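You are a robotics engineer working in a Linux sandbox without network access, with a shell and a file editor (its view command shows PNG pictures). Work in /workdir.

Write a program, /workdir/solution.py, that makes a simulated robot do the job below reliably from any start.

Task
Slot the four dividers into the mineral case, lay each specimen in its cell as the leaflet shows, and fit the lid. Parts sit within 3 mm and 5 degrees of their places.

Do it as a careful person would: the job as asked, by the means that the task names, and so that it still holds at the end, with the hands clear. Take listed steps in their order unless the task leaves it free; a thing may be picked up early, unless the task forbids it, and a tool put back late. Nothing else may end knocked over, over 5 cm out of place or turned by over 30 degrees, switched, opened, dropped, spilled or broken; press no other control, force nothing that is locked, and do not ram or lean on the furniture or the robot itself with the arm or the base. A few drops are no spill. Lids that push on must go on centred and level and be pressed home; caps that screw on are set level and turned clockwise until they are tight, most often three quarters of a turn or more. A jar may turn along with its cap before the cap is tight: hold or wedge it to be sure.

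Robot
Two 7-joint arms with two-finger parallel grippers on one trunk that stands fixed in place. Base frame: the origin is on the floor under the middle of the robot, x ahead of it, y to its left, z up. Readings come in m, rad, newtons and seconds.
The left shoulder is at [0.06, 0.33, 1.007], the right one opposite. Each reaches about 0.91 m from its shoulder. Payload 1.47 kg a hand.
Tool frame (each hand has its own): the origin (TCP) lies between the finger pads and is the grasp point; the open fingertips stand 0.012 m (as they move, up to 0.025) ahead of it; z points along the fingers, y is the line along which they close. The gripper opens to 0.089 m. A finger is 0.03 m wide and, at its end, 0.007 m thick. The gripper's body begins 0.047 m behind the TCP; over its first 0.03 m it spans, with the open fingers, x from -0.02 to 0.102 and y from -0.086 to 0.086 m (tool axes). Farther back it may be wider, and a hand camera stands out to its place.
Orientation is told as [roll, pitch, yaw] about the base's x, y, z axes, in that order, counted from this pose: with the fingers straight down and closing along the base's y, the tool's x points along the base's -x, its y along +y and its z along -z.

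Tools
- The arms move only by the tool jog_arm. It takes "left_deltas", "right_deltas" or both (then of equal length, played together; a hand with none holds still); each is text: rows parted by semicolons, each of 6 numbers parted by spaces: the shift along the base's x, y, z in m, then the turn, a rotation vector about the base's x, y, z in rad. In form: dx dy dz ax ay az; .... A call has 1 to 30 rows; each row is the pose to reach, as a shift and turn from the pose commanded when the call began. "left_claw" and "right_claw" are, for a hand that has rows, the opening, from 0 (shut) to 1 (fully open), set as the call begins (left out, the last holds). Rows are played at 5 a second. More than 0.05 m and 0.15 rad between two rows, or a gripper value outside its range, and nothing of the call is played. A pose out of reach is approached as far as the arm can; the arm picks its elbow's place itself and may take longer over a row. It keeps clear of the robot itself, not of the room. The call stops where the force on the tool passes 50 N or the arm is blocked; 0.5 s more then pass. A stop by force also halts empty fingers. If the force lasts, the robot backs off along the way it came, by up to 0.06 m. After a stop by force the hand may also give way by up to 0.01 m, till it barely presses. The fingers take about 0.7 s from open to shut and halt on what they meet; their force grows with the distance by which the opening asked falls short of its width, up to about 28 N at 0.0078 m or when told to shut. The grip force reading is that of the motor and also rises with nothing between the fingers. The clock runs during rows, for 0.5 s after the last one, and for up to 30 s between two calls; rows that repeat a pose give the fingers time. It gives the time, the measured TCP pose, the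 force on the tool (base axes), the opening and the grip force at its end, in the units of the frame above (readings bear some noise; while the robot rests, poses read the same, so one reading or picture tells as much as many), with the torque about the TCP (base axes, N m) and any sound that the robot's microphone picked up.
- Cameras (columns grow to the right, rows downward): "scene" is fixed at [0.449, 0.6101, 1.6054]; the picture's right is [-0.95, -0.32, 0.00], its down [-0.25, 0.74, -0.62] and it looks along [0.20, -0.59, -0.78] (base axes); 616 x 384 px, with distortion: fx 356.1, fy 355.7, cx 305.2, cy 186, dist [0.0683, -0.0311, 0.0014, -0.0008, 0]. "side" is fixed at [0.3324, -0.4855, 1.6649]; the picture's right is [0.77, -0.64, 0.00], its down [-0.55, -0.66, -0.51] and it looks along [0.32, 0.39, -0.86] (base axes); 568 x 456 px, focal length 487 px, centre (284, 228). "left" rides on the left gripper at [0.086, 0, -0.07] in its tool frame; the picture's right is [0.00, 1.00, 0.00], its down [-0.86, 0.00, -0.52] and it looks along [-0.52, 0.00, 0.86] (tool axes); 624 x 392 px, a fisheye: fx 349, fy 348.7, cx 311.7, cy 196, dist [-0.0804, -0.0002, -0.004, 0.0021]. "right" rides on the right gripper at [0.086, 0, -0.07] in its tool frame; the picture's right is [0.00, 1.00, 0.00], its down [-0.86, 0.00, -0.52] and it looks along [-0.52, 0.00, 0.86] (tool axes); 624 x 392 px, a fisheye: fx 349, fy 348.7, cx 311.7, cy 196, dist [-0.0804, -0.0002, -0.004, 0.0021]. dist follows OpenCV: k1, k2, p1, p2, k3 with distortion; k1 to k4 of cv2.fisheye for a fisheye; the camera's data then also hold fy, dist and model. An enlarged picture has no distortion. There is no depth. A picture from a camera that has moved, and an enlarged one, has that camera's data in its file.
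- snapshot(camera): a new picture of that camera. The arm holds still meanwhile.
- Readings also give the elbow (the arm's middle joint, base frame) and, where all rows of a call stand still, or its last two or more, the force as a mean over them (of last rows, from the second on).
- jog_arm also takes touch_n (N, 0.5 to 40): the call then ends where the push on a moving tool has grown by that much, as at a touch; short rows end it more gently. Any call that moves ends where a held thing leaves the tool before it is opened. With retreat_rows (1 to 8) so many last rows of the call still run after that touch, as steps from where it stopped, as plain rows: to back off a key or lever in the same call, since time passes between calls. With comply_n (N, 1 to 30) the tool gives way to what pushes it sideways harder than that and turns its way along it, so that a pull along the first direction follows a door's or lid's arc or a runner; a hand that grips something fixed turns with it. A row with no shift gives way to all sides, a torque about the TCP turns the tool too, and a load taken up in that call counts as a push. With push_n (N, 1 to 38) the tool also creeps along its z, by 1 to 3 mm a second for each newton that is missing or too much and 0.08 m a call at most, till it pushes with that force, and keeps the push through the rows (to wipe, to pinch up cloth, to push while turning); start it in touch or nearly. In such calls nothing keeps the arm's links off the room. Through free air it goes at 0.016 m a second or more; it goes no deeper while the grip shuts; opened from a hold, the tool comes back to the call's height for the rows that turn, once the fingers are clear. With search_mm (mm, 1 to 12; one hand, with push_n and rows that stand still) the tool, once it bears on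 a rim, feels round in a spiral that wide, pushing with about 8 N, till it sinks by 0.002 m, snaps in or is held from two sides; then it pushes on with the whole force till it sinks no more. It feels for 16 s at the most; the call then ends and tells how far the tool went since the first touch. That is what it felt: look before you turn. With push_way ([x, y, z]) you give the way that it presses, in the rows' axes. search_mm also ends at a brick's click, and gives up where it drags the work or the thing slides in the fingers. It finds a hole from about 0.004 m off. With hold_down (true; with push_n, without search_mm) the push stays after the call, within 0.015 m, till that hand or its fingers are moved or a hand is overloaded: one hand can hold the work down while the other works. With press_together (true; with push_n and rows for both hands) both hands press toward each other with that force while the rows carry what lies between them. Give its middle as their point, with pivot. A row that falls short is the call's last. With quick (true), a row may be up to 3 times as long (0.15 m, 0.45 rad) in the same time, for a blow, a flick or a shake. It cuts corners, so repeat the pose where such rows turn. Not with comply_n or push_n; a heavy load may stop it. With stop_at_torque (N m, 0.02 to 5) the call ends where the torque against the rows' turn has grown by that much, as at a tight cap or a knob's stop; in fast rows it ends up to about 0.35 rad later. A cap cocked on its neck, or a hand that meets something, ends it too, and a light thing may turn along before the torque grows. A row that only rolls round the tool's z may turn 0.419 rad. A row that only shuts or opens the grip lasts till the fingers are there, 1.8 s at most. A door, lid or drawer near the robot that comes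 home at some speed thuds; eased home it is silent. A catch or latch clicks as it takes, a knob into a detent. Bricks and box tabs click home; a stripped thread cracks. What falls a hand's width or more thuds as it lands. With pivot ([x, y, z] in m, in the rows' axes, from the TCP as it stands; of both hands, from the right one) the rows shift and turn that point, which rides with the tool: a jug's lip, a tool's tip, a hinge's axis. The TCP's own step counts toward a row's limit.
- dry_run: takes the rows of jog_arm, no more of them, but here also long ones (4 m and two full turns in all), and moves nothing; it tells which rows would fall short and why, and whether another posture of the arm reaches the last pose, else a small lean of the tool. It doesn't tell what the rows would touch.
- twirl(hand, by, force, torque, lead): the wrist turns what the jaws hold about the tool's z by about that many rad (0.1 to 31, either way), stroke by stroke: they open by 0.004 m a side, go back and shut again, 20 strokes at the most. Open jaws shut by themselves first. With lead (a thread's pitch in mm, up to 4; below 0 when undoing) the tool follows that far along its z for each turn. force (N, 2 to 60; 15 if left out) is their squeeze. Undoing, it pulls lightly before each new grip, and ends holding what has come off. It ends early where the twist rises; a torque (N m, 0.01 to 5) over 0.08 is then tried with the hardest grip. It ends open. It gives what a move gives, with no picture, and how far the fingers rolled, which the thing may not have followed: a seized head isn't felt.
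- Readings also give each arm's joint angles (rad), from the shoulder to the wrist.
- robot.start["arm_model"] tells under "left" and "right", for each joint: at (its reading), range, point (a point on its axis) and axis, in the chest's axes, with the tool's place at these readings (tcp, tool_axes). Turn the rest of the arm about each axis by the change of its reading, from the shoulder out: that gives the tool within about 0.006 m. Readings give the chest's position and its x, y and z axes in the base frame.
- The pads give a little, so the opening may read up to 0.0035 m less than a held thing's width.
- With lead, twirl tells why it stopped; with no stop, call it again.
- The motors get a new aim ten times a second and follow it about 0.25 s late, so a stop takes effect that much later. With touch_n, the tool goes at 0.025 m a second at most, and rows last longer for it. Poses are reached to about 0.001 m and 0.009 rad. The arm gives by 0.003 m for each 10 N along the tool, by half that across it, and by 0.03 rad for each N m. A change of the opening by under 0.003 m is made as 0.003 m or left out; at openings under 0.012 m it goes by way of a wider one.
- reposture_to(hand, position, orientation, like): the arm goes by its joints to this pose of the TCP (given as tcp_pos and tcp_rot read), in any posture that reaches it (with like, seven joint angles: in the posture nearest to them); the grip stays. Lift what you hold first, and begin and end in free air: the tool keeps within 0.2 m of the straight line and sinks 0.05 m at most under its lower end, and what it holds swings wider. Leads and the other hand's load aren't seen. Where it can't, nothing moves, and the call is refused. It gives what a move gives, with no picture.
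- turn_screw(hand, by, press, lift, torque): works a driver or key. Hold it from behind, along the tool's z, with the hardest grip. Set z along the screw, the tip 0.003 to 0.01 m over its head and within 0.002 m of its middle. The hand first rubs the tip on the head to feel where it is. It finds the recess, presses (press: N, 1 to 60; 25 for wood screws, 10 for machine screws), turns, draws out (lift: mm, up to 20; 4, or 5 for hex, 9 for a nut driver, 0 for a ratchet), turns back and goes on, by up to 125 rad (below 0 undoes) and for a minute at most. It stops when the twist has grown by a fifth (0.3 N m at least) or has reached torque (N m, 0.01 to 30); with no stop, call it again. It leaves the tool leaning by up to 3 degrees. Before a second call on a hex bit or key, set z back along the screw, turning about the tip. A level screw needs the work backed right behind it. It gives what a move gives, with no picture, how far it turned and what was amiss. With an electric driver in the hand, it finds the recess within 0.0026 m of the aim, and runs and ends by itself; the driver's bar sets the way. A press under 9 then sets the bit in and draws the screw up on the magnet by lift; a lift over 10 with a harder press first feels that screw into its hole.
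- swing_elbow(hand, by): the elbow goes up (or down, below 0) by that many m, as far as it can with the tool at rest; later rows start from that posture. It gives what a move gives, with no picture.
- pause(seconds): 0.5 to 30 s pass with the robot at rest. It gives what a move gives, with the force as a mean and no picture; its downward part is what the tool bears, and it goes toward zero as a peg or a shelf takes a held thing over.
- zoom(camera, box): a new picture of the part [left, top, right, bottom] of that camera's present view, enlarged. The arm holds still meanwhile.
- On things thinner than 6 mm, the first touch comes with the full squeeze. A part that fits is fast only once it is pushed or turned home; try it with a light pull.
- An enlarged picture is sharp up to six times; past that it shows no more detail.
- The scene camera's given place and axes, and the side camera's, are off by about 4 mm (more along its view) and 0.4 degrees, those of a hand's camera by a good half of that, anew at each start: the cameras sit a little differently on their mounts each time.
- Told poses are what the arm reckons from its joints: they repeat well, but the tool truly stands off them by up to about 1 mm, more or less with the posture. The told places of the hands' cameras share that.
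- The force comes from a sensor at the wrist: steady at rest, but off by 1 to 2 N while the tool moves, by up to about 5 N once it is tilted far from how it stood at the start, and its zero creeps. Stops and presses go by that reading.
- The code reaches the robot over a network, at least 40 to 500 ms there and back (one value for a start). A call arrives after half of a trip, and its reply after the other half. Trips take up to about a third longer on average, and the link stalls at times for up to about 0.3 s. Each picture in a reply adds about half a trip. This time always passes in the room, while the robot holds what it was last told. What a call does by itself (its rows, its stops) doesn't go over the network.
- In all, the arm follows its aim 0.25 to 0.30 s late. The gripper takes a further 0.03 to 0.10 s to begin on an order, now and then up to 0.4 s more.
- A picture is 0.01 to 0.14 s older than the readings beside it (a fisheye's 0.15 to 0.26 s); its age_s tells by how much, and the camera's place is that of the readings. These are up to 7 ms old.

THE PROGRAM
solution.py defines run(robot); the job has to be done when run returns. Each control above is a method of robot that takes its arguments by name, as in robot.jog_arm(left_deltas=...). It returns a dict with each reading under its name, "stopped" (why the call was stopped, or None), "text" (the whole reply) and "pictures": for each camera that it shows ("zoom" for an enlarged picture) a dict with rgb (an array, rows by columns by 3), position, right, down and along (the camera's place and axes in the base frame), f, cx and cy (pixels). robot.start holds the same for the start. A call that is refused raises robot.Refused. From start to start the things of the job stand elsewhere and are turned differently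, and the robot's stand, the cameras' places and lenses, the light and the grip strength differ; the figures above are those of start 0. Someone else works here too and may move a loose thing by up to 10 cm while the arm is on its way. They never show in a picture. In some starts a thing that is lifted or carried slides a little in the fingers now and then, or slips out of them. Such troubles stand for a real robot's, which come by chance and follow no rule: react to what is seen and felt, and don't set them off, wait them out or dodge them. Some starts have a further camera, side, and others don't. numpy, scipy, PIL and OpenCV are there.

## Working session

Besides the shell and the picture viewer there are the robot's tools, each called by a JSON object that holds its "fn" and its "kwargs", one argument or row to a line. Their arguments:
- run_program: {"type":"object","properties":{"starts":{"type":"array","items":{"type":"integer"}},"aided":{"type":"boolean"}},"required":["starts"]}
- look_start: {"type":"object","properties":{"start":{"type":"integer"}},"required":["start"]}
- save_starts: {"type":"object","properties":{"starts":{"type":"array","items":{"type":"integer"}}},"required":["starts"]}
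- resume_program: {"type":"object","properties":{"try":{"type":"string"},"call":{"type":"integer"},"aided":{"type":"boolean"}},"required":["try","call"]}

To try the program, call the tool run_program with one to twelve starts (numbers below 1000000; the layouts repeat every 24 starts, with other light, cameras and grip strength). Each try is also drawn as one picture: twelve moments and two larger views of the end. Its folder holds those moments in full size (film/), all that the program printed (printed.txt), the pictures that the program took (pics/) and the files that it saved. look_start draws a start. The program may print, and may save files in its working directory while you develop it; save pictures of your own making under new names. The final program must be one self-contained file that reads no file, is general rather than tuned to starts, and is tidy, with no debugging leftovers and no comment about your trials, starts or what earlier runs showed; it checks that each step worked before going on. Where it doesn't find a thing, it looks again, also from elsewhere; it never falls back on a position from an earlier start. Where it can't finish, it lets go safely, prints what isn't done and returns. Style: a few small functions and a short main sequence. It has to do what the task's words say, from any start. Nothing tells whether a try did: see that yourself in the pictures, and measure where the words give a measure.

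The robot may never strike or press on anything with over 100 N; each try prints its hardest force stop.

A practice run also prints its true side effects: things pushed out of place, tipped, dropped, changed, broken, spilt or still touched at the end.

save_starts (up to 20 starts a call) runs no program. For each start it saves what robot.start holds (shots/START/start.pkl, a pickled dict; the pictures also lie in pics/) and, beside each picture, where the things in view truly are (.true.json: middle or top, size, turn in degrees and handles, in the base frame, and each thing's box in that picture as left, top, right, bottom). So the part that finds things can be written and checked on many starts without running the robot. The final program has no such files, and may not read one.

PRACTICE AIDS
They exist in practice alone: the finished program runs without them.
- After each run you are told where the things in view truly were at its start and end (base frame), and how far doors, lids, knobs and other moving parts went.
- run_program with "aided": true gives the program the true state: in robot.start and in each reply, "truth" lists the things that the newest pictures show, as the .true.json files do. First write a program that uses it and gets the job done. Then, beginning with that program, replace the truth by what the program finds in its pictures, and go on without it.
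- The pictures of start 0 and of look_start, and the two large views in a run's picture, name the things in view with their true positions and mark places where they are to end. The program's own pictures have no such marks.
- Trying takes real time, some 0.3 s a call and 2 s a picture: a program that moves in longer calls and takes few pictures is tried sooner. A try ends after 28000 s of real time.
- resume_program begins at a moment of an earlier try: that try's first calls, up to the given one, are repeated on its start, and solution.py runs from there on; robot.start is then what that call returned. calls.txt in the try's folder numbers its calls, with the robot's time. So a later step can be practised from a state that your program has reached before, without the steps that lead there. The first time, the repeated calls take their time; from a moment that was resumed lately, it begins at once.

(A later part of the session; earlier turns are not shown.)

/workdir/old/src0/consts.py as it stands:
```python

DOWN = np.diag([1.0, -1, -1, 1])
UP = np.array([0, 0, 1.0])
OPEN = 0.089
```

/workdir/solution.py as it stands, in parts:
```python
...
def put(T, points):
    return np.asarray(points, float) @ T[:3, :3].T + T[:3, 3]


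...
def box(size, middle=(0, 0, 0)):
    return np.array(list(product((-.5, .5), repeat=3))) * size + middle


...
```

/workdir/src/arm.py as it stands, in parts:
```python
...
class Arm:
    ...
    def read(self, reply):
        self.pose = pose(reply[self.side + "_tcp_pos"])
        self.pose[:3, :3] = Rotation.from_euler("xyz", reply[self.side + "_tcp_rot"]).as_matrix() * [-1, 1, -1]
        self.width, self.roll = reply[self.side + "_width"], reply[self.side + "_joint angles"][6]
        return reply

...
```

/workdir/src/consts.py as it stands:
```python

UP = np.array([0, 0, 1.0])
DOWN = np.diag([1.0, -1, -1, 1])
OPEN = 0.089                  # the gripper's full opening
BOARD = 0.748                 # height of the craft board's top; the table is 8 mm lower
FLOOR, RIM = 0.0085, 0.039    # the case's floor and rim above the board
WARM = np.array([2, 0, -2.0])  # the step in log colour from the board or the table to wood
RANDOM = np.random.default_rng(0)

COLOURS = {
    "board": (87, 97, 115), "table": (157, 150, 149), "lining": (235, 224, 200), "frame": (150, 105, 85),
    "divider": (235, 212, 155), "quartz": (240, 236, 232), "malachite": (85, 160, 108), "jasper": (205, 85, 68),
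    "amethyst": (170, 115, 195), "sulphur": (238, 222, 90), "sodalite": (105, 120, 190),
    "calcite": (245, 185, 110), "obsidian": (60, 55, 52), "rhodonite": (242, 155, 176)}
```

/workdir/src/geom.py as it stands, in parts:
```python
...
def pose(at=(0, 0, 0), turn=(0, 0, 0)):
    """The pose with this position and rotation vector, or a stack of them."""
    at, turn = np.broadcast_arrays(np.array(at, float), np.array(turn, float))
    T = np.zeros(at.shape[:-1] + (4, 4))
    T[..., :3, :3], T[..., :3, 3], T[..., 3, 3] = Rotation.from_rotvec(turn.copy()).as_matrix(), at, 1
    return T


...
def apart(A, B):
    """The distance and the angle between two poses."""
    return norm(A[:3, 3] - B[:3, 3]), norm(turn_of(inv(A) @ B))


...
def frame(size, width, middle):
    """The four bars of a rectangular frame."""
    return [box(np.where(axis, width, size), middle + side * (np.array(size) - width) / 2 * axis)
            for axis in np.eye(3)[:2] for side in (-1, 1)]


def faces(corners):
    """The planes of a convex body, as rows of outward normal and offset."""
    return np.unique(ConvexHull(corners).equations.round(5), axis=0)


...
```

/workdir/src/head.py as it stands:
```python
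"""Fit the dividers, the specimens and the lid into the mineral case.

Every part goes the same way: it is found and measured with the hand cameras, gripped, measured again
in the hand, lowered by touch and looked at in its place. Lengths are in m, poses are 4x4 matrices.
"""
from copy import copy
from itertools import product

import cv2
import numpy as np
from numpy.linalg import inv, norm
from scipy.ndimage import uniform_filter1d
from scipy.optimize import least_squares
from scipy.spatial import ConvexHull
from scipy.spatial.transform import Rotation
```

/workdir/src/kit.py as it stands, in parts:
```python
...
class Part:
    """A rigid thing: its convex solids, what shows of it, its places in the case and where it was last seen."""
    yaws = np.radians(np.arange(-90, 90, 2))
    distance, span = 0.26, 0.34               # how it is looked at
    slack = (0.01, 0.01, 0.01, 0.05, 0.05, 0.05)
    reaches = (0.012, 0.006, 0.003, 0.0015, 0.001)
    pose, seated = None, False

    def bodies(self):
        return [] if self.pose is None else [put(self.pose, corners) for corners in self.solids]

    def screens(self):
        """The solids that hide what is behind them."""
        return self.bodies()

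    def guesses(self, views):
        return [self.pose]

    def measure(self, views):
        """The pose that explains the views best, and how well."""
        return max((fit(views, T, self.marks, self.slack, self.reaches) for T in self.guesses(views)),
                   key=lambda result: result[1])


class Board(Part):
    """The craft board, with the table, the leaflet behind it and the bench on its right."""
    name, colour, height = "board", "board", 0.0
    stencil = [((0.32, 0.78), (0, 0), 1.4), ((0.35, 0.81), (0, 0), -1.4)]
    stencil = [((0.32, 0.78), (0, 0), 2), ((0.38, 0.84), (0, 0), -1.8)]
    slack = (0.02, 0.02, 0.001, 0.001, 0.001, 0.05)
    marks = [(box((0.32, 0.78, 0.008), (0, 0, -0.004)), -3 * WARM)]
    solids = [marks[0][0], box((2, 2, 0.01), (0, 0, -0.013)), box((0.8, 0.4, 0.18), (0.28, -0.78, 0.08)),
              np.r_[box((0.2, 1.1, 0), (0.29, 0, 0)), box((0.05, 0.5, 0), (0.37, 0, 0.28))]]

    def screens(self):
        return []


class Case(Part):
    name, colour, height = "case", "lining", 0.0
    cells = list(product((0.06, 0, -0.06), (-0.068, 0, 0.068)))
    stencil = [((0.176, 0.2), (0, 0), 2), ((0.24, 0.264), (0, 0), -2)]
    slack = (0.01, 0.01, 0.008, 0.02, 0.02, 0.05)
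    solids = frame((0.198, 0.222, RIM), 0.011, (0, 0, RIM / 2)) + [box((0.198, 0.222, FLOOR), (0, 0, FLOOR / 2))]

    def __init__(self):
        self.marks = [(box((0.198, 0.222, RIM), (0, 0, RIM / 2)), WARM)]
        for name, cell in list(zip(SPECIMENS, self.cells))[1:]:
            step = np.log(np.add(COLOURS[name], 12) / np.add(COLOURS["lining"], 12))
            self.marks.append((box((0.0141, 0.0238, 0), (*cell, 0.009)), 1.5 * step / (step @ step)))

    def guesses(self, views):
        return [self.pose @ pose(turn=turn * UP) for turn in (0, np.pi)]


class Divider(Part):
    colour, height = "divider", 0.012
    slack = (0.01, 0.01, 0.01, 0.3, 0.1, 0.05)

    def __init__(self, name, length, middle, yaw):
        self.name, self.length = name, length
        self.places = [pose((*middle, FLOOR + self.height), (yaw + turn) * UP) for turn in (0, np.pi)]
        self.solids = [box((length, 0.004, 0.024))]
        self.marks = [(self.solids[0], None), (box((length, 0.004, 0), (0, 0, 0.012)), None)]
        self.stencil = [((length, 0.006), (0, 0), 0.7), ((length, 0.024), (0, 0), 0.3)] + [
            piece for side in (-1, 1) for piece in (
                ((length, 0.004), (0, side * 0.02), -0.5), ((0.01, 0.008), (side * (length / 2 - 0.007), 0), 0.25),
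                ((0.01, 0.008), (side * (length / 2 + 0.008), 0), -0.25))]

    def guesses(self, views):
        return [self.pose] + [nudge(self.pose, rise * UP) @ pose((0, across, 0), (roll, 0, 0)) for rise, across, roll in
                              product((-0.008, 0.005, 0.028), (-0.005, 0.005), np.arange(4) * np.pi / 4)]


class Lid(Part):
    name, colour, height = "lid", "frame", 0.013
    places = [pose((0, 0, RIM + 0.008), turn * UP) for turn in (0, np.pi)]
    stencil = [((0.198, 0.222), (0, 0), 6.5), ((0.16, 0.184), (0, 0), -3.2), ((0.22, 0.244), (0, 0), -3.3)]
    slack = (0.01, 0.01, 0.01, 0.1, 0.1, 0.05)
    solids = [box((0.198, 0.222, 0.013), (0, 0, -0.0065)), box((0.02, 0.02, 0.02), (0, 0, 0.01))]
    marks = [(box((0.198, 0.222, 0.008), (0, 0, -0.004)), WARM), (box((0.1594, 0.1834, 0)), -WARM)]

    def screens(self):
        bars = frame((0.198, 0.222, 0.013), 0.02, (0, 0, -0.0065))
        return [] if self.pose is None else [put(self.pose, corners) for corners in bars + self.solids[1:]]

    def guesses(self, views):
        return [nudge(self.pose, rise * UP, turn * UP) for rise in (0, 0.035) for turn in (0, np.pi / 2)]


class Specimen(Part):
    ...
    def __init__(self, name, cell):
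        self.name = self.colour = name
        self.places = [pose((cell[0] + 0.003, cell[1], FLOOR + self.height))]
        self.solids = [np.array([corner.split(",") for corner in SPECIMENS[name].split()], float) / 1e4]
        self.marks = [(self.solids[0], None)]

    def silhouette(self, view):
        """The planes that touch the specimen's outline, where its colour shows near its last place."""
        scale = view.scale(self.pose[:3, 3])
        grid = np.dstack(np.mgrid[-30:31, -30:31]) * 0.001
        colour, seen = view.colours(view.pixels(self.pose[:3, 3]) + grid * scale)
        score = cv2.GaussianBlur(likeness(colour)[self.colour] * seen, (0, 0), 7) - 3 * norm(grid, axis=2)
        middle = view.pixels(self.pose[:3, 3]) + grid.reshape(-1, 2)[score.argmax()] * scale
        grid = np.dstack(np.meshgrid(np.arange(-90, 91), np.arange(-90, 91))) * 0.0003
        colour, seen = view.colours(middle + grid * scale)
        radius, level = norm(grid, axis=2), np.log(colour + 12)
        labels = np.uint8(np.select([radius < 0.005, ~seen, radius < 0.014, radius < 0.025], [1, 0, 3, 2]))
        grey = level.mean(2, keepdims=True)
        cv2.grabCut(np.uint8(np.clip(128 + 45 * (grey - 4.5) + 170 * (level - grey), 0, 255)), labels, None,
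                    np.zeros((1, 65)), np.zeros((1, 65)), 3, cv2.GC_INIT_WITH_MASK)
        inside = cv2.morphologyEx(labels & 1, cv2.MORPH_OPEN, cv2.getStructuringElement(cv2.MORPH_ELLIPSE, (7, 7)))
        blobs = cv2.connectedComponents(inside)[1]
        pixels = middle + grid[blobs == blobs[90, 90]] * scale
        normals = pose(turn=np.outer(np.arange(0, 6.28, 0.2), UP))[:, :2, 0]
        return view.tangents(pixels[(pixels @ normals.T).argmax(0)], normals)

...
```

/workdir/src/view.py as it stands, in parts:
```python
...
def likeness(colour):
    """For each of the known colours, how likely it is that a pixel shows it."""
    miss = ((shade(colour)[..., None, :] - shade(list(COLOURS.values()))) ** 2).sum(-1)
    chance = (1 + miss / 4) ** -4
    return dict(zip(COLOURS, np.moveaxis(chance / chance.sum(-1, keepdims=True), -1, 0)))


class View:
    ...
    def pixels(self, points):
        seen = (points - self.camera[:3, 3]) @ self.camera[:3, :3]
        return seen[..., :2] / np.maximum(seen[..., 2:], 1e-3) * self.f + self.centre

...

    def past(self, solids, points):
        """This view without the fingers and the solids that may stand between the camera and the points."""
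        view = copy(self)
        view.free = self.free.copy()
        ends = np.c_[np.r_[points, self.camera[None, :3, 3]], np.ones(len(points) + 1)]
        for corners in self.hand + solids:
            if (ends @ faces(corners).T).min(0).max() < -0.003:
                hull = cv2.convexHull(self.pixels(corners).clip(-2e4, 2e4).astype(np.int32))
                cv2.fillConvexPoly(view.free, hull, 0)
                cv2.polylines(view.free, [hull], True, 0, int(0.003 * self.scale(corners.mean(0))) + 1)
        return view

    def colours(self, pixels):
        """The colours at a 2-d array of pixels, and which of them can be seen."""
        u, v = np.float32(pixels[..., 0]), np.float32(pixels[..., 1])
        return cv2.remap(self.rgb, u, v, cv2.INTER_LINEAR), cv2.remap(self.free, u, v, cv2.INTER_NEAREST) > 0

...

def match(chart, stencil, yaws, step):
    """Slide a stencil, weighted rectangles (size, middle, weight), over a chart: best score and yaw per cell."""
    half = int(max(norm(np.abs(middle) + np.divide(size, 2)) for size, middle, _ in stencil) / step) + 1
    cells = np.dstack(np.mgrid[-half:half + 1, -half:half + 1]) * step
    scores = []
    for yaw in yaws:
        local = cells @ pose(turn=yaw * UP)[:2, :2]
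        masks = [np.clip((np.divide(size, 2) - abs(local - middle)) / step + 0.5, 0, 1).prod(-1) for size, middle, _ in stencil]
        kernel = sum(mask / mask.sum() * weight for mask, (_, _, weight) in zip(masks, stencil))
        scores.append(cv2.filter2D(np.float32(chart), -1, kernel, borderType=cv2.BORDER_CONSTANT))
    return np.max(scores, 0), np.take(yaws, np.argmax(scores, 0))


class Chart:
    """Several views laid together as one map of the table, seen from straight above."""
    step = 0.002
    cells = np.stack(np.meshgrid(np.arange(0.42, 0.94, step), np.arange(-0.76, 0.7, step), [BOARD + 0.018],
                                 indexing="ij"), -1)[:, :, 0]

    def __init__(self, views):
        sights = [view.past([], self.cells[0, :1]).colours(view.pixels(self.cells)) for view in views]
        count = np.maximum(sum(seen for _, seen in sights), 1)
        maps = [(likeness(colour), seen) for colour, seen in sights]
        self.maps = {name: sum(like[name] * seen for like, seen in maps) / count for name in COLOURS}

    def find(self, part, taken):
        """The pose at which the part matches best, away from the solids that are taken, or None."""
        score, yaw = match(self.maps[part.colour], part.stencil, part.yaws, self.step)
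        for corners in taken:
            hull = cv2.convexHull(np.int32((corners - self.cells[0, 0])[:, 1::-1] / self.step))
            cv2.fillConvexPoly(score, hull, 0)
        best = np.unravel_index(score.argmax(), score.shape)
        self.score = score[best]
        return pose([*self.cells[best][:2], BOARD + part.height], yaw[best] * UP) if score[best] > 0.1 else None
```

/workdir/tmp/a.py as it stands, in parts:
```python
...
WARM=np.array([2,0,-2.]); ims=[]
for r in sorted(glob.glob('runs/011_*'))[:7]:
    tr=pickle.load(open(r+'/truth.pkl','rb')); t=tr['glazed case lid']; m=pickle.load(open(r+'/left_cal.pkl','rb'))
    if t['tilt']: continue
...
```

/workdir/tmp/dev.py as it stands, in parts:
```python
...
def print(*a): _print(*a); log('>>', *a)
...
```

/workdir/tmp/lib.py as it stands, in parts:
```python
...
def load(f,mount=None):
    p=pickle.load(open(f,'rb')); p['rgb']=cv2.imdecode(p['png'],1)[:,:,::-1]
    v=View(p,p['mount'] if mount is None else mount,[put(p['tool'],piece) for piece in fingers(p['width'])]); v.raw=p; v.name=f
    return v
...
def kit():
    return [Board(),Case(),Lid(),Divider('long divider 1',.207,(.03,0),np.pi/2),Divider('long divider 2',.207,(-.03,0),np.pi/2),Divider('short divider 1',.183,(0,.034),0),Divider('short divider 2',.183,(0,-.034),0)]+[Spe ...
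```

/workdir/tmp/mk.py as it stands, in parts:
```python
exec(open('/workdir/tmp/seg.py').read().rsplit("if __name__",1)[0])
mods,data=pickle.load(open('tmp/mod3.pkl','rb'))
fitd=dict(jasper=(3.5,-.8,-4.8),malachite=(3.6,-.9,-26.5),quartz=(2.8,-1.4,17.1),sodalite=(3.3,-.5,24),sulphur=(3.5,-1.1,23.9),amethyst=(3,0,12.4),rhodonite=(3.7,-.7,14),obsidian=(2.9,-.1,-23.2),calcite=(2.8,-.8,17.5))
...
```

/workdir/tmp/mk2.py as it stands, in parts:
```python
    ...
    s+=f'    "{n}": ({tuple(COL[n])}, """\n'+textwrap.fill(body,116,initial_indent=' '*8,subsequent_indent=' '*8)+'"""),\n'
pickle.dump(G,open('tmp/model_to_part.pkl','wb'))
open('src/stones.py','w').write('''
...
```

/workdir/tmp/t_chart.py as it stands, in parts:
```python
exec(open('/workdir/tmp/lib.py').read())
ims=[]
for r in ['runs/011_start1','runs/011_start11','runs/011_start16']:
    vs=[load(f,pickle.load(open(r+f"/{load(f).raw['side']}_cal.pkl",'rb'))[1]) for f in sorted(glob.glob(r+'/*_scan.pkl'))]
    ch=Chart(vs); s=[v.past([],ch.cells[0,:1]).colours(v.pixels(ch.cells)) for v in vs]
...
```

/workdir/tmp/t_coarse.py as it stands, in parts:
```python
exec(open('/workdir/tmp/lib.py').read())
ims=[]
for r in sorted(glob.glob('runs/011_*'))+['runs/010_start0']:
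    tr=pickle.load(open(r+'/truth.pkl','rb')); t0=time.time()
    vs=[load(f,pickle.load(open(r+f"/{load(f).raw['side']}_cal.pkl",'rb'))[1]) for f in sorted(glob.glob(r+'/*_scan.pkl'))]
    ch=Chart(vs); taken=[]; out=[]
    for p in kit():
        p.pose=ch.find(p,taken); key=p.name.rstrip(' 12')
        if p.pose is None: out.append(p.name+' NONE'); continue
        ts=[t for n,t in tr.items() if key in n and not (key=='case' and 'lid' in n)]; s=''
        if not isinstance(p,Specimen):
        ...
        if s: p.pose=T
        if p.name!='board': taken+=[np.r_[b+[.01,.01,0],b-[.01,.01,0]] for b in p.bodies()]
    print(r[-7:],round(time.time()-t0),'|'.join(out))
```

View /workdir/tmp/v1.png

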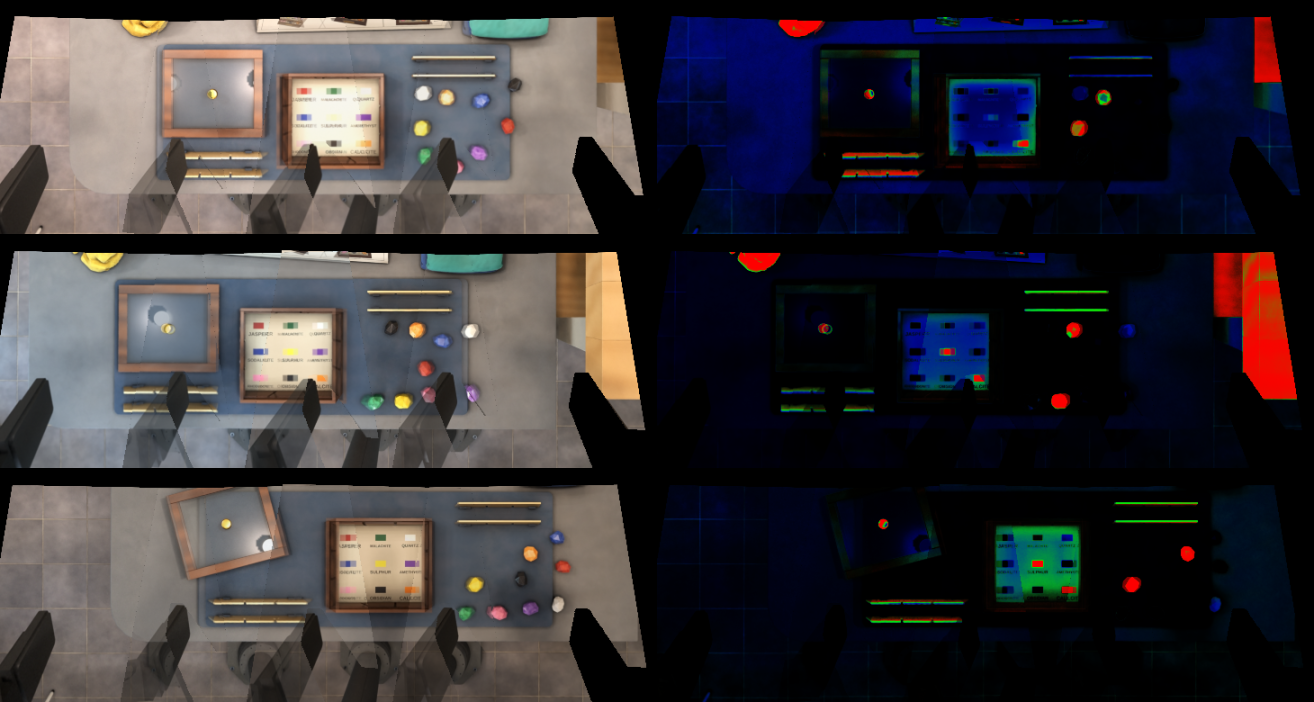

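```bash
cd /workdir; python3 - <<'E'
s=open('src/view.py').read()
s=s.replace('''    def past(self, solids, points):
        """This view without the fingers and the solids that may stand between the camera and the points."""
        view = copy(self)
        view.free = self.free.copy()
        ends = np.c_[np.r_[points, self.camera[None, :3, 3]], np.ones(len(points) + 1)]
        for corners in self.hand + solids:
            if (ends @ faces(corners).T).min(0).max() < -0.003:
''','''    def past(self, solids, points):
        """This view without the fingers and the solids that may stand between the camera and the points."""
        view = copy(self)
        view.free = self.free.copy()
        ends = np.c_[np.r_[points, self.camera[None, :3, 3]], np.ones(len(points) + 1)]
        for corners in self.hand + solids:
            if (ends @ faces(corners).T).min(0).max() < -0.003:
''')
a=s.index('class Chart'); s=s[:a]+'''class Chart:
    """Several views laid together as one map of the table's colours, seen from straight above."""
    step = 0.002
    cells = np.stack(np.meshgrid(np.arange(0.45, 0.94, step), np.arange(-0.72, 0.66, step), [BOARD + 0.018],
                                 indexing="ij"), -1)[:, :, 0]

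    def __init__(self, views):
        self.maps, total = dict.fromkeys(COLOURS, 0), 0
        for view in views:
            colour, seen = view.past([], self.cells[::40, ::40].reshape(-1, 3)).colours(view.pixels(self.cells))
            weight = seen / norm(self.cells - view.camera[:3, 3], axis=2) ** 16
            self.maps = {name: self.maps[name] + weight * like for name, like in likeness(colour).items()}
            total = total + weight
        nearest = tuple(distance_transform_edt(total == 0, return_indices=True)[1])
        self.maps = {name: like[nearest] / total[nearest] for name, like in self.maps.items()}

    def find(self, part, taken):
        """The pose at which the part matches best, away from the solids that are taken, or None."""
        score, yaw = match(sum(self.maps[name] for name in part.colours), part.stencil, part.yaws, self.step)
        for corners in taken:
            hull = cv2.convexHull(np.int32((corners - self.cells[0, 0])[:, 1::-1] / self.step))
            cv2.fillConvexPoly(score, hull, 0)
            cv2.polylines(score, [hull], True, 0, 9)
        best = np.unravel_index(score.argmax(), score.shape)
        self.score = score[best]
        return pose([*self.cells[best][:2], BOARD + part.height], yaw[best] * UP) if score[best] > 0.1 else None
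'''
s=s.replace('borderType=cv2.BORDER_CONSTANT','borderType=cv2.BORDER_REPLICATE')
open('src/view.py','w').write(s)
s=open('src/head.py').read().replace('import uniform_filter1d','import distance_transform_edt, uniform_filter1d'); open('src/head.py','w').write(s)
s=open('src/consts.py').read()
s=s[:s.index('COLOURS')]+'''COLOURS = {
    "board": (87, 97, 115), "table": (157, 150, 149), "lining": (235, 224, 200), "frame": (150, 105, 85),
    "quartz": (240, 236, 232), "malachite": (85, 160, 108), "jasper": (205, 85, 68), "amethyst": (170, 115, 195),
    "sulphur": (238, 222, 90), "sodalite": (105, 120, 190), "calcite": (245, 190, 115), "obsidian": (60, 55, 52),
    "rhodonite": (242, 155, 176)}
PALE = ("lining", "quartz", "calcite", "sulphur")  # what the dividers and the case's lining can look like
'''
open('src/consts.py','w').write(s)
s=open('src/kit.py').read()
s=s.replace('name, colour, height = "board", "board", 0.0','name, colours, height = "board", ["board"], 0.0').replace('name, colour, height = "case", "lining", 0.0','name, colours, height = "case", PALE, 0.0').replace('colour, height = "divider", 0.012','colours, height = PALE, 0.012').replace('name, colour, height = "lid", "frame", 0.013','name, colours, height = "lid", ["frame"], 0.013').replace('self.name = self.colour = name','self.name, self.colours = name, [name]').replace('likeness(colour)[self.colour]','likeness(colour)[self.name]')
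s=s.replace('    stencil = [((0.32, 0.78), (0, 0), 1.4), ((0.35, 0.81), (0, 0), -1.4)]\n','')
open('src/kit.py','w').write(s)
s=open('tmp/t_coarse.py').read()
s=s.replace("        if p.name!='board': taken+=[np.r_[b+[.01,.01,0],b-[.01,.01,0]] for b in p.bodies()]","        taken+=p.bodies()[2:] if p.name=='board' else p.bodies()").replace("]; s=''","] or [dict(centre=[9,9,9])]; s=''")
open('tmp/t_coarse.py','w').write(s)
E
python3 tmp/t_coarse.py
```

```text
_start1 12 boar 0.20 12/1.5(0.66,t0)|case 0.66 1/1.1(0.77,t0)|lid 0.85 3/0.4(0.68,t0)|long 0.97 6/12.2(0.97,t3)|long 0.71 4/1.8(0.97,t1)|shor 0.86 2/1.8(0.99,t11)|shor 0.85 552/548.6(0.93,t2)|quar 0.60 3|mala 1.00 5|jasp 1.03 3|amet 1.00 3|sulp 0.98 3|soda 0.75 3|calc 0.40 1|obsi 0.91 2|rhod 0.67 8
start10 12 boar 0.28 11/1.7(0.46,t0)|case 0.64 4/0.6(0.86,t0)|lid 0.86 1/0.5(0.72,t0)|long 0.79 3/10.8(0.92,t152)|long 0.70 585/585.2(0.92,t9)|shor 0.92 0/0.8(0.97,t3)|shor 0.65 80/77.1(0.21,t133)|quar 0.66 0|mala 0.99 1|jasp 0.96 5|amet 0.82 9|sulphur NONE|soda 1.05 1|calc 0.21 736|obsi 0.69 2|rhod 0.94 4
start11 12 boar 0.25 9/2.1(0.48,t0)|case 0.59 6/0.3(0.85,t0)|lid 0.82 2/1.4(0.80,t0)|long 0.91 2/7.7(0.90,t151)|long 0.80 2/9.2(0.95,t146)|shor 0.92 0/1.7(0.98,t9)|shor 0.89 0/0.3(0.92,t4)|quar 0.40 1|mala 0.99 2|jasp 0.98 2|amet 0.79 4|sulp 1.04 2|soda 0.84 1|calc 0.55 4|obsi 0.73 3|rhod 0.81 2
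start16 12 boar 0.22 9/0.7(0.65,t0)|case 0.43 1/0.5(0.91,t0)|lid 0.78 3/0.4(0.59,t1)|long 0.89 0/5.6(0.86,t159)|long 0.83 4/10.2(0.90,t153)|shor 0.87 0/3.7(0.96,t12)|shor 0.85 0/3.5(0.95,t18)|quar 0.17 5|mala 0.96 2|jasp 1.02 6|amet 0.99 4|sulp 0.98 3|soda 0.82 5|calc 0.79 3|obsi 0.63 787|rhod 0.92 4
_start2 12 boar 0.30 12206/12212.9(0.62,t0)|case 0.67 6/0.6(0.75,t0)|lid 0.72 3/0.5(0.61,t3)|long 1.16 0/6.2(0.93,t152)|long 0.90 0/6.1(0.94,t146)|shor 0.84 0/1.7(0.96,t9)|shor 0.84 0/2.5(0.94,t3)|quar 0.70 1|mala 1.00 2|jasp 0.89 3|amet 0.98 3|sulp 0.78 7|soda 0.94 3|calc 0.90 5|obsi 0.93 2|rhod 0.68 1
_start3 12 boar 0.24 12/1.3(0.49,t0)|case 0.52 3/1.0(0.70,t1)|lid 1.02 1/0.4(0.58,t0)|long 0.84 6/8.9(0.73,t34)|long 0.80 3/1.8(0.65,t2)|shor 0.81 0/2.1(0.92,t3)|shor 0.80 0/2.7(0.98,t9)|quar 0.48 5|mala 0.83 5|jasp 1.07 4|amet 1.05 5|sulp 1.00 7|soda 0.90 2|calc 0.69 2|obsi 0.85 5|rhod 0.99 5
_start4 12 boar 0.29 12209/12211.0(0.67,t0)|case 0.62 2/0.9(0.87,t0)|lid 1.03 1/0.9(0.66,t0)|long 0.98 2/11.2(0.93,t152)|long 0.88 2/15.0(0.94,t147)|shor 0.95 0/2.1(0.95,t4)|shor 0.86 0/2.2(0.98,t9)|quar 0.70 1|mala 0.90 1|jasper NONE|amet 0.96 4|sulp 1.07 2|soda 0.96 0|calc 0.87 1|obsi 0.93 2|rhod 0.96 5
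_start5 12 boar 0.26 9/2.9(0.58,t0)|case 0.61 5/1.6(0.81,t0)|lid 1.01 1/0.5(0.76,t0)|long 0.82 2/6.6(0.93,t152)|long 0.76 2/3.3(0.96,t147)|shor 0.74 2/2.9(0.98,t10)|shor 0.74 2/0.9(0.97,t2)|quar 0.48 2|mala 0.89 2|jasp 0.96 3|amet 0.94 7|sulp 1.07 2|soda 0.94 2|calc 0.90 3|obsi 0.94 1|rhod 0.99 4
_start6 12 boar 0.24 11/2.1(0.58,t0)|case 0.58 5/1.2(0.86,t0)|lid 1.05 1/0.7(0.79,t0)|long 0.93 3/12.0(0.93,t152)|long 0.87 3/1.5(0.95,t1)|shor 0.67 0/0.4(0.98,t2)|shor 0.67 0/1.0(0.98,t10)|quar 0.46 1|mala 0.96 3|jasp 0.97 2|amet 0.91 6|sulp 1.07 4|soda 0.93 6|calc 0.90 1|obsi 0.82 2|rhod 0.97 4
_start7 12 boar 0.32 11/0.9(0.50,t0)|case 0.61 1/0.7(0.83,t0)|lid 0.99 0/0.6(0.74,t0)|long 0.80 3/1.7(0.93,t1)|long 0.74 3/8.2(0.80,t34)|shor 0.89 70/66.5(0.18,t94)|shor 0.79 2/0.9(0.99,t10)|quartz NONE|mala 0.97 4|jasp 0.69 2|amet 1.02 3|sulp 0.19 644|soda 1.02 3|calc 0.19 543|obsi 0.83 9|rhod 0.74 8
_start8 12 boar 0.29 14/0.9(0.46,t0)|case 0.66 3/1.4(0.87,t0)|lid 0.68 4/1.6(0.71,t0)|long 0.95 0/0.7(0.93,t1)|long 0.69 548/551.5(0.90,t3)|shor 0.83 0/2.3(0.99,t10)|shor 0.63 197/203.3(0.20,t133)|quar 0.67 1|mala 1.02 4|jasp 0.99 10|amet 0.86 0|sulp 0.18 211|soda 0.91 0|calc 0.18 794|obsi 0.78 3|rhod 0.92 5
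_start9 12 boar 0.27 11/3.1(0.46,t0)|case 0.66 5/1.7(0.83,t0)|lid 1.03 1/0.6(0.80,t0)|long 1.02 3/9.7(0.92,t152)|long 0.86 3/2.5(0.95,t1)|shor 0.87 120/116.7(0.16,t94)|shor 0.83 2/1.1(0.90,t4)|quar 0.64 2|mala 1.00 4|jasp 0.92 7|amet 0.81 1|sulphur NONE|soda 0.89 1|calc 0.20 613|obsi 0.70 9|rhod 0.88 20
_start0 12 boar 0.28 11/1.2(0.51,t0)|case 0.67 5/1.6(0.87,t0)|lid 1.00 1/0.6(0.70,t1)|long 1.03 2/4.7(0.71,t152)|long 0.89 2/2.2(0.62,t0)|shor 0.93 2/2.9(0.98,t10)|shor 0.74 2/1.3(0.99,t4)|quar 0.68 2|mala 1.00 4|jasp 1.04 6|amet 0.83 2|sulp 1.05 2|soda 1.00 1|calc 0.76 0|obsi 0.74 1|rhod 0.98 5
```

```bash
cd /workdir; python3 - <<'E'
s=open('src/view.py').read()
a=s.index('def match'); s=s[:a]+'''def match(chart, stencil, yaw, step):
    """Slide a turned stencil of weighted rectangles, (size, middle, weight), over a chart."""
    half = int(max(norm(np.abs(middle) + np.divide(size, 2)) for size, middle, _ in stencil) / step) + 1
    cells, kernel = np.dstack(np.mgrid[-half:half + 1, -half:half + 1]) * step @ pose(turn=yaw * UP)[:2, :2], 0
    for size, middle, weight in stencil:
        mask = np.clip((np.divide(size, 2) - abs(cells - middle)) / step + 0.5, 0, 1).prod(-1)
        kernel = kernel + weight * mask / mask.sum()
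    return cv2.filter2D(np.float32(chart), -1, kernel, borderType=cv2.BORDER_REPLICATE)


class Chart:
    """Several views laid together as one map of the table's colours, seen from straight above."""
    step = 0.002
    cells = np.stack(np.meshgrid(np.arange(0.44, 0.94, step), np.arange(-0.72, 0.66, step), [BOARD + 0.018],
                                 indexing="ij"), -1)[:, :, 0]

    def __init__(self, views):
        self.maps, total = dict.fromkeys(COLOURS, 0), 0
        for view in views:
            colour, seen = view.past([], self.cells[::40, ::40].reshape(-1, 3)).colours(view.pixels(self.cells))
            shown = colour[seen & (self.cells[..., 0] < 0.84)]
            board = np.median(shown[np.argsort(shown[:, 0] - shown[:, 2])[:len(shown) // 8]], axis=0)
            colour = colour * np.clip(COLOURS["board"] / board, 0.7, 1.4)
            weight = seen / norm(self.cells - view.camera[:3, 3], axis=2) ** 16
            self.maps = {name: self.maps[name] + weight * like for name, like in likeness(colour).items()}
            total = total + weight
        nearest = tuple(distance_transform_edt(total == 0, return_indices=True)[1])
        self.maps = {name: like[nearest] / total[nearest] for name, like in self.maps.items()}

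    def under(self, solids):
        """Which cells lie under or close beside these solids."""
        mask = np.zeros(self.cells.shape[:2], np.uint8)
        for corners in solids:
            cv2.fillConvexPoly(mask, cv2.convexHull(np.int32((corners - self.cells[0, 0])[:, 1::-1] / self.step)), 1)
        return cv2.dilate(mask, np.ones((7, 7)))

    def find(self, part, chance):
        """The pose at which all of a part's stencils match best, weighed by each cell's chance, or None."""
        chart = sum(self.maps[name] for name in part.colours)
        scores = chance * np.array([np.min([match(chart, stencil, yaw, self.step) for stencil in part.stencils], 0)
                                    for yaw in part.yaws])
        turn, row, column = np.unravel_index(scores.argmax(), scores.shape)
        self.score = scores.max()
        if scores.max() > 0.05:
            return pose([*self.cells[row, column, :2], BOARD + part.height], part.yaws[turn] * UP)
        return None
'''
open('src/view.py','w').write(s)
s=open('src/kit.py').read()
import re
s=re.sub(r'    stencil = (\[.*\])\n',r'    stencils = [\1]\n',s)
a=s.index('        self.stencil = ['); b=s.index('    def guesses',a)
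s=s[:a]+'''        thirds = [[((length / 3, width), (along, across), weight) for width, across, weight in
                   ((0.006, 0, 0.8), (0.024, 0, 0.3), (0.004, -0.02, -0.55), (0.004, 0.02, -0.55))]
                  for along in (-length / 3, 0, length / 3)]
        ends = [[((length, 0.006), (0, 0), 0.5), ((0.01, 0.006), (side * (length / 2 - 0.006), 0), 0.5),
                 ((0.01, 0.006), (side * (length / 2 + 0.008), 0), -0.5)] for side in (-1, 1)]
        self.stencils = thirds + ends

'''+s[b:]
s=s.replace('''    def screens(self):
        return []
''','''    area = box((0.39, 1.1, 0.01), (-0.01, 0, 0))

    def screens(self):
        return []
''').replace(''']

    area''',''']
    area''').replace('))]\n\n    area','))]\n    area')
s=s.replace('''    stencils = [[((0.32, 0.78), (0, 0), 2), ((0.38, 0.84), (0, 0), -1.8)]]''','''    stencils = [[((0.32, 0.78), (0, 0), 4), ((0.36, 0.82), (0, 0), -3.8)]]
    yaws = np.radians(np.arange(-30, 31, 2))''')
open('src/kit.py','w').write(s)
E
cat > tmp/t_coarse.py <<'E'
exec(open('/workdir/tmp/lib.py').read())
from collections import defaultdict
S=defaultdict(list)
for r in sorted(glob.glob('runs/011_*'))+['runs/010_start0']:
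    tr=pickle.load(open(r+'/truth.pkl','rb')); t0=time.time()
    vs=[load(f,pickle.load(open(r+f"/{load(f).raw['side']}_cal.pkl",'rb'))[1]) for f in sorted(glob.glob(r+'/*_scan.pkl'))]
    ch=Chart(vs); out=[]; K=kit()
    for p in K:
        ch_=1.0
        if p is not K[0]:
            ch_=ch.under([put(K[0].pose,K[0].area)])*1.0
            for o in K[1:]: ch_*=1-ch.under(o.bodies())*(1 if type(o) is type(p) else .6)
        p.pose=ch.find(p,ch_); key=p.name.rstrip(' 12')
        if p.pose is None: out.append(p.name+' NONE'); continue
        ts=[t for n,t in tr.items() if key in n and not (key=='case' and 'lid' in n)] or [dict(centre=p.pose[:3,3])]; s=''
        if isinstance(p,(Board,Case)): p.pose,_=p.measure([v.past([],p.bodies()[0]) for v in vs])
        out.append('%s %.2f %.0f'%(p.name[:3],ch.score,min(norm(p.pose[:2,3]-t['centre'][:2]) for t in ts)*1e3))
    print(r[-3:],round(time.time()-t0),'|'.join(out))
E
python3 tmp/t_coarse.py
```

```text
rt1 22 boa 0.34 1|cas 0.48 1|lid 0.78 3|lon 0.29 4|lon 0.26 10|sho 0.40 3|sho 0.36 3|qua 0.52 4|mal 1.01 5|jas 1.03 3|ame 1.01 3|sul 0.96 3|sod 0.86 1|cal 0.31 5|obs 0.90 3|rho 0.63 8
t10 22 boa 0.34 2|cas 0.60 1|lid 0.82 1|lon 0.40 7|lon 0.38 6|sho 0.63 4|sho 0.62 4|qua 0.61 0|mal 0.99 1|jas 0.92 7|ame 0.84 9|sul 0.99 1|sod 1.04 1|cal 0.71 0|obs 0.73 1|rho 0.94 4
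t11 22 boa 0.32 2|cas 0.59 0|lid 1.07 1|lon 0.55 4|lon 0.45 3|sho 0.65 4|sho 0.64 0|qua 0.60 1|mal 0.98 4|jas 0.98 4|ame 0.81 4|sul 1.04 4|sod 0.88 1|cal 0.65 4|obs 0.81 1|rho 0.82 2
t16 24 boa 0.38 1|cas 0.57 0|lid 0.71 1|lon 0.64 3|lon 0.62 4|sho 0.67 4|sho 0.61 4|qua 0.43 5|mal 0.96 2|jas 1.02 6|ame 1.02 4|sul 0.98 3|sod 0.95 5|cal 0.84 3|obs 0.78 4|rho 0.99 3
rt2 24 boa 0.40 5|cas 0.41 1|lid 0.97 3|lon 0.46 4|lon 0.35 4|sho 0.56 2|sho 0.52 0|qua 0.53 1|mal 1.00 2|jas 0.91 3|ame 0.98 3|sul 0.76 7|sod 0.93 1|cal 0.91 5|obs 0.96 2|rho 0.77 1
rt3 24 boa 0.33 39|cas 0.56 1|lid 0.89 1|lon 0.61 6|lon 0.60 3|sho 0.64 0|sho 0.59 0|qua 0.58 5|mal 0.81 5|jas 1.07 4|ame 1.05 5|sul 1.00 7|sod 0.93 2|cal 0.68 0|obs 0.85 5|rho 0.99 5
rt4 25 boa 0.37 11|cas 0.61 1|lid 1.01 2|lon 0.65 3|lon 0.52 4|sho 0.66 2|sho 0.61 2|qua 0.55 1|mal 0.90 1|jas 0.20 460|ame 0.96 4|sul 1.07 2|sod 0.96 0|cal 0.86 1|obs 0.94 2|rho 0.96 4
rt5 24 boa 0.33 3|cas 0.60 2|lid 1.00 1|lon 0.49 2|lon 0.41 8|sho 0.55 2|sho 0.54 4|qua 0.46 2|mal 0.90 2|jas 0.96 3|ame 0.94 7|sul 1.07 2|sod 0.93 2|cal 0.90 2|obs 0.94 1|rho 0.99 4
rt6 23 boa 0.33 2|cas 0.61 1|lid 1.04 1|lon 0.66 4|lon 0.50 4|sho 0.64 4|sho 0.57 2|qua 0.56 1|mal 0.96 3|jas 0.97 2|ame 0.92 6|sul 1.06 4|sod 0.94 6|cal 0.89 1|obs 0.92 2|rho 0.98 4
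rt7 23 boa 0.39 0|cas 0.57 1|lid 0.91 0|lon 0.36 4|lon 0.35 3|sho 0.56 2|sho 0.54 0|qua 0.61 1|mal 0.95 4|jas 0.73 3|ame 1.02 3|sul 0.81 2|sod 1.02 3|cal 0.98 3|obs 0.73 9|rho 0.69 8
rt8 23 boa 0.38 1|cas 0.51 1|lid 1.01 3|lon 0.32 562|lon 0.31 4|sho 0.56 2|sho 0.23 574|qua 0.40 1|mal 1.02 4|jas 1.00 8|ame 0.83 0|sul 1.00 7|sod 0.91 0|cal 0.81 1|obs 0.79 2|rho 0.93 5
rt9 22 boa 0.34 3|cas 0.54 2|lid 1.05 1|lon 0.58 3|lon 0.39 10|sho 0.56 4|sho 0.55 2|qua 0.51 2|mal 1.00 4|jas 0.93 7|ame 0.81 1|sul 1.03 2|sod 0.89 1|cal 0.89 3|obs 0.69 9|rho 0.86 20
rt0 23 boa 0.37 1|cas 0.61 2|lid 0.99 1|lon 0.56 4|lon 0.41 4|sho 0.65 2|sho 0.54 2|qua 0.68 2|mal 1.00 3|jas 1.04 6|ame 0.84 2|sul 1.05 2|sod 1.01 1|cal 0.78 0|obs 0.73 1|rho 0.98 5
```

```bash
cd /workdir; python3 - <<'E'
s=open('src/view.py').read()
s=s.replace('''def match(''','''def ring(size, width, weight):
    """A stencil of four strips along the inside of a rectangle's sides."""
    return [(np.ptp(bar, axis=0)[:2], bar.mean(0)[:2], weight / 4) for bar in frame((*size, 0), width, 0)]


def match(''')
open('src/view.py','w').write(s)
s=open('src/kit.py').read()
s=s.replace('[[((0.32, 0.78), (0, 0), 4), ((0.36, 0.82), (0, 0), -3.8)]]','[ring((0.32, 0.78), 0.012, 1) + ring((0.344, 0.804), 0.012, -1)]')
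s=s.replace('[[((0.176, 0.2), (0, 0), 2), ((0.24, 0.264), (0, 0), -2)]]','[ring((0.176, 0.2), 0.03, 1) + ring((0.206, 0.23), 0.015, -1)]')
s=s.replace('[[((0.198, 0.222), (0, 0), 6.5), ((0.16, 0.184), (0, 0), -3.2), ((0.22, 0.244), (0, 0), -3.3)]]','[ring((0.198, 0.222), 0.02, 1) + ring((0.158, 0.182), 0.01, -0.5) + ring((0.218, 0.242), 0.01, -0.5)]')
s=s.replace('np.arange(-90, 90, 2)','np.arange(-90, 90, 3)')
open('src/kit.py','w').write(s)
E
cat > tmp/t_stone.py <<'E'
exec(open('/workdir/tmp/lib.py').read())
mods,data=pickle.load(open('tmp/mod3.pkl','rb')); G=pickle.load(open('tmp/model_to_part.pkl','rb')); rng=np.random.default_rng(0)
K={p.name:p for p in kit()}; names=list(SPECIMENS)
for n in names:
    out=[]; t0=time.time()
    for i in data[n]:
        ref=i['T']@inv(G[n]); vs=[load(v['f'],pickle.load(open(i['run']+'/right_cal.pkl','rb'))[1]) for v in i['views']][:3:2]
        p=K[n]; p.pose=pose(ref[:3,3]+rng.normal(0,.003,3)); vs=[v.past([],p.bodies()[0]) for v in vs]
        T,s=p.measure(vs); d,a=apart(T,ref); o=K[names[(names.index(n)+rng.integers(1,9))%9]]; o.pose=p.pose; nm=o.name; o.name=n; s2=o.measure(vs)[1]; o.name=nm
        out.append('%.1f/%.0f/%.2f(%.2f)'%(d*1e3,np.degrees(a),s,s2))
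    print(n[:4],round((time.time()-t0)/len(out)/2,1),' '.join(out))
E
python3 tmp/t_coarse.py | cut -c1-100 & python3 tmp/t_stone.py > tmp/o.txt; wait; cat tmp/o.txt
```

```text
rt1 19 boa 0.41 1|cas 0.43 1|lid 0.59 1|lon 0.27 4|lon 0.26 10|sho 0.40 3|sho 0.36 3|qua 0.52 4|mal 
t10 21 boa 0.37 2|cas 0.54 1|lid 0.62 1|lon 0.40 7|lon 0.38 6|sho 0.63 4|sho 0.62 4|qua 0.61 0|mal 0
t11 21 boa 0.44 2|cas 0.51 0|lid 0.81 1|lon 0.55 4|lon 0.43 6|sho 0.65 4|sho 0.64 0|qua 0.60 1|mal 0
t16 21 boa 0.39 1|cas 0.45 0|lid 0.51 1|lon 0.64 3|lon 0.62 4|sho 0.67 4|sho 0.61 4|qua 0.43 5|mal 0
rt2 20 boa 0.42 5|cas 0.41 1|lid 0.71 3|lon 0.46 4|lon 0.35 4|sho 0.56 2|sho 0.52 0|qua 0.53 1|mal 1
rt3 20 boa 0.38 1|cas 0.45 1|lid 0.67 1|lon 0.61 6|lon 0.60 3|sho 0.64 0|sho 0.59 0|qua 0.58 5|mal 0
rt4 20 boa 0.39 6|cas 0.53 1|lid 0.76 1|lon 0.65 3|lon 0.52 4|sho 0.66 2|sho 0.61 2|qua 0.55 1|mal 0
rt5 18 boa 0.45 3|cas 0.52 2|lid 0.77 2|lon 0.49 2|lon 0.41 8|sho 0.55 2|sho 0.54 4|qua 0.46 2|mal 0
rt6 18 boa 0.45 2|cas 0.53 1|lid 0.79 1|lon 0.66 4|lon 0.50 4|sho 0.64 4|sho 0.57 2|qua 0.56 1|mal 0
rt7 18 boa 0.40 0|cas 0.47 1|lid 0.66 0|lon 0.35 3|lon 0.33 4|sho 0.56 2|sho 0.54 0|qua 0.61 1|mal 0
rt8 18 boa 0.38 1|cas 0.47 1|lid 0.74 3|lon 0.32 562|lon 0.31 4|sho 0.56 2|sho 0.23 574|qua 0.40 1|m
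rt9 18 boa 0.46 3|cas 0.46 2|lid 0.81 1|lon 0.58 3|lon 0.39 10|sho 0.56 4|sho 0.55 2|qua 0.51 2|mal 
rt0 18 boa 0.36 1|cas 0.56 2|lid 0.75 1|lon 0.56 4|lon 0.41 4|sho 0.65 2|sho 0.54 2|qua 0.68 2|mal 1
quar 0.6 0.4/0/1.00(0.47) 0.3/1/0.98(0.42) 0.8/0/1.00(0.42) 0.1/1/0.98(0.45) 0.5/0/0.95(0.49) 0.4/0/1.00(0.45) 0.7/0/0.93(0.45) 0.7/0/0.98(0.46) 0.6/0/1.00(0.47) 0.5/1/0.98(0.49) 1.0/0/1.00(0.44) 0.3/1/0.93(0.50) 0.4/0/1.00(0.42)
mala 0.6 0.4/0/0.89(0.47) 0.1/1/0.97(0.40) 0.1/0/0.96(0.45) 0.3/1/0.98(0.48) 0.5/0/1.00(0.46) 0.4/0/0.97(0.47) 0.4/0/0.97(0.53) 0.4/0/0.96(0.53) 0.5/1/0.94(0.49) 0.3/0/0.93(0.49) 0.5/0/0.98(0.51) 0.1/0/0.95(0.49) 0.6/0/0.97(0.53)
jasp 0.6 0.4/0/0.96(0.53) 0.3/0/0.98(0.46) 0.4/1/0.95(0.46) 0.3/1/0.98(0.44) 0.3/0/0.99(0.47) 0.1/1/0.98(0.54) 0.2/0/1.00(0.43) 0.2/0/0.98(0.47) 0.1/0/0.98(0.45) 0.3/0/0.99(0.50) 0.4/0/0.97(0.47) 0.4/0/0.91(0.42) 0.3/1/0.98(0.37)
amet 0.5 0.2/1/0.92(0.39) 0.5/0/1.00(0.53) 0.4/0/0.96(0.46) 0.4/0/0.97(0.44) 0.5/0/0.93(0.53) 0.2/0/0.94(0.46) 0.4/0/0.99(0.45) 0.3/0/0.95(0.46) 0.5/0/0.94(0.50) 0.3/0/0.94(0.47) 0.3/0/0.98(0.43) 0.9/1/0.95(0.46) 0.4/1/0.97(0.46)
sulp 0.6 0.4/0/0.98(0.46) 0.1/0/1.00(0.49) 0.2/0/1.00(0.43) 0.4/0/0.99(0.44) 0.4/0/0.98(0.49) 0.5/13/0.75(0.43) 0.4/0/1.00(0.43) 0.5/0/0.99(0.44) 0.5/0/0.98(0.47) 0.3/0/0.97(0.44) 0.5/0/1.00(0.47) 0.2/0/1.00(0.38) 0.6/0/1.00(0.46)
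soda 0.6 0.8/1/0.99(0.47) 0.8/1/0.98(0.48) 0.4/2/0.88(0.52) 0.3/0/0.98(0.47) 3.1/178/0.47(0.44) 0.5/1/0.98(0.50) 0.9/0/0.96(0.45) 0.3/0/0.98(0.44) 0.2/0/0.99(0.45) 0.4/0/1.00(0.44) 0.6/0/0.98(0.45) 1.0/1/0.96(0.54) 0.3/1/1.00(0.49)
calc 0.6 0.6/0/0.94(0.42) 0.4/0/0.99(0.48) 0.6/1/0.96(0.41) 0.2/0/1.00(0.49) 0.5/0/1.00(0.45) 0.2/0/1.00(0.44) 0.4/4/0.69(0.37) 0.5/0/0.96(0.46) 0.1/0/0.85(0.43) 0.6/0/0.96(0.42) 0.4/0/0.99(0.40) 0.4/0/0.97(0.48) 0.3/0/0.95(0.44)
obsi 0.6 0.5/0/0.92(0.61) 0.4/0/0.90(0.44) 0.5/0/0.88(0.48) 0.9/1/0.85(0.43) 0.5/1/0.83(0.43) 0.3/0/0.93(0.50) 0.6/1/0.87(0.50) 0.4/1/0.92(0.45) 0.4/1/0.83(0.46) 0.4/0/0.94(0.54) 0.8/1/0.80(0.51) 0.5/2/0.98(0.56) 0.5/0/0.94(0.48)
rhod 0.6 0.2/0/1.00(0.49) 0.3/0/1.00(0.44) 0.5/0/0.99(0.40) 0.2/0/1.00(0.43) 0.4/0/0.98(0.45) 1.2/0/1.00(0.51) 0.6/0/0.97(0.52) 0.6/0/1.00(0.45) 0.3/0/1.00(0.44) 0.5/0/1.00(0.51) 0.2/0/1.00(0.45) 1.3/0/0.95(0.47) 0.3/0/1.00(0.61)
```

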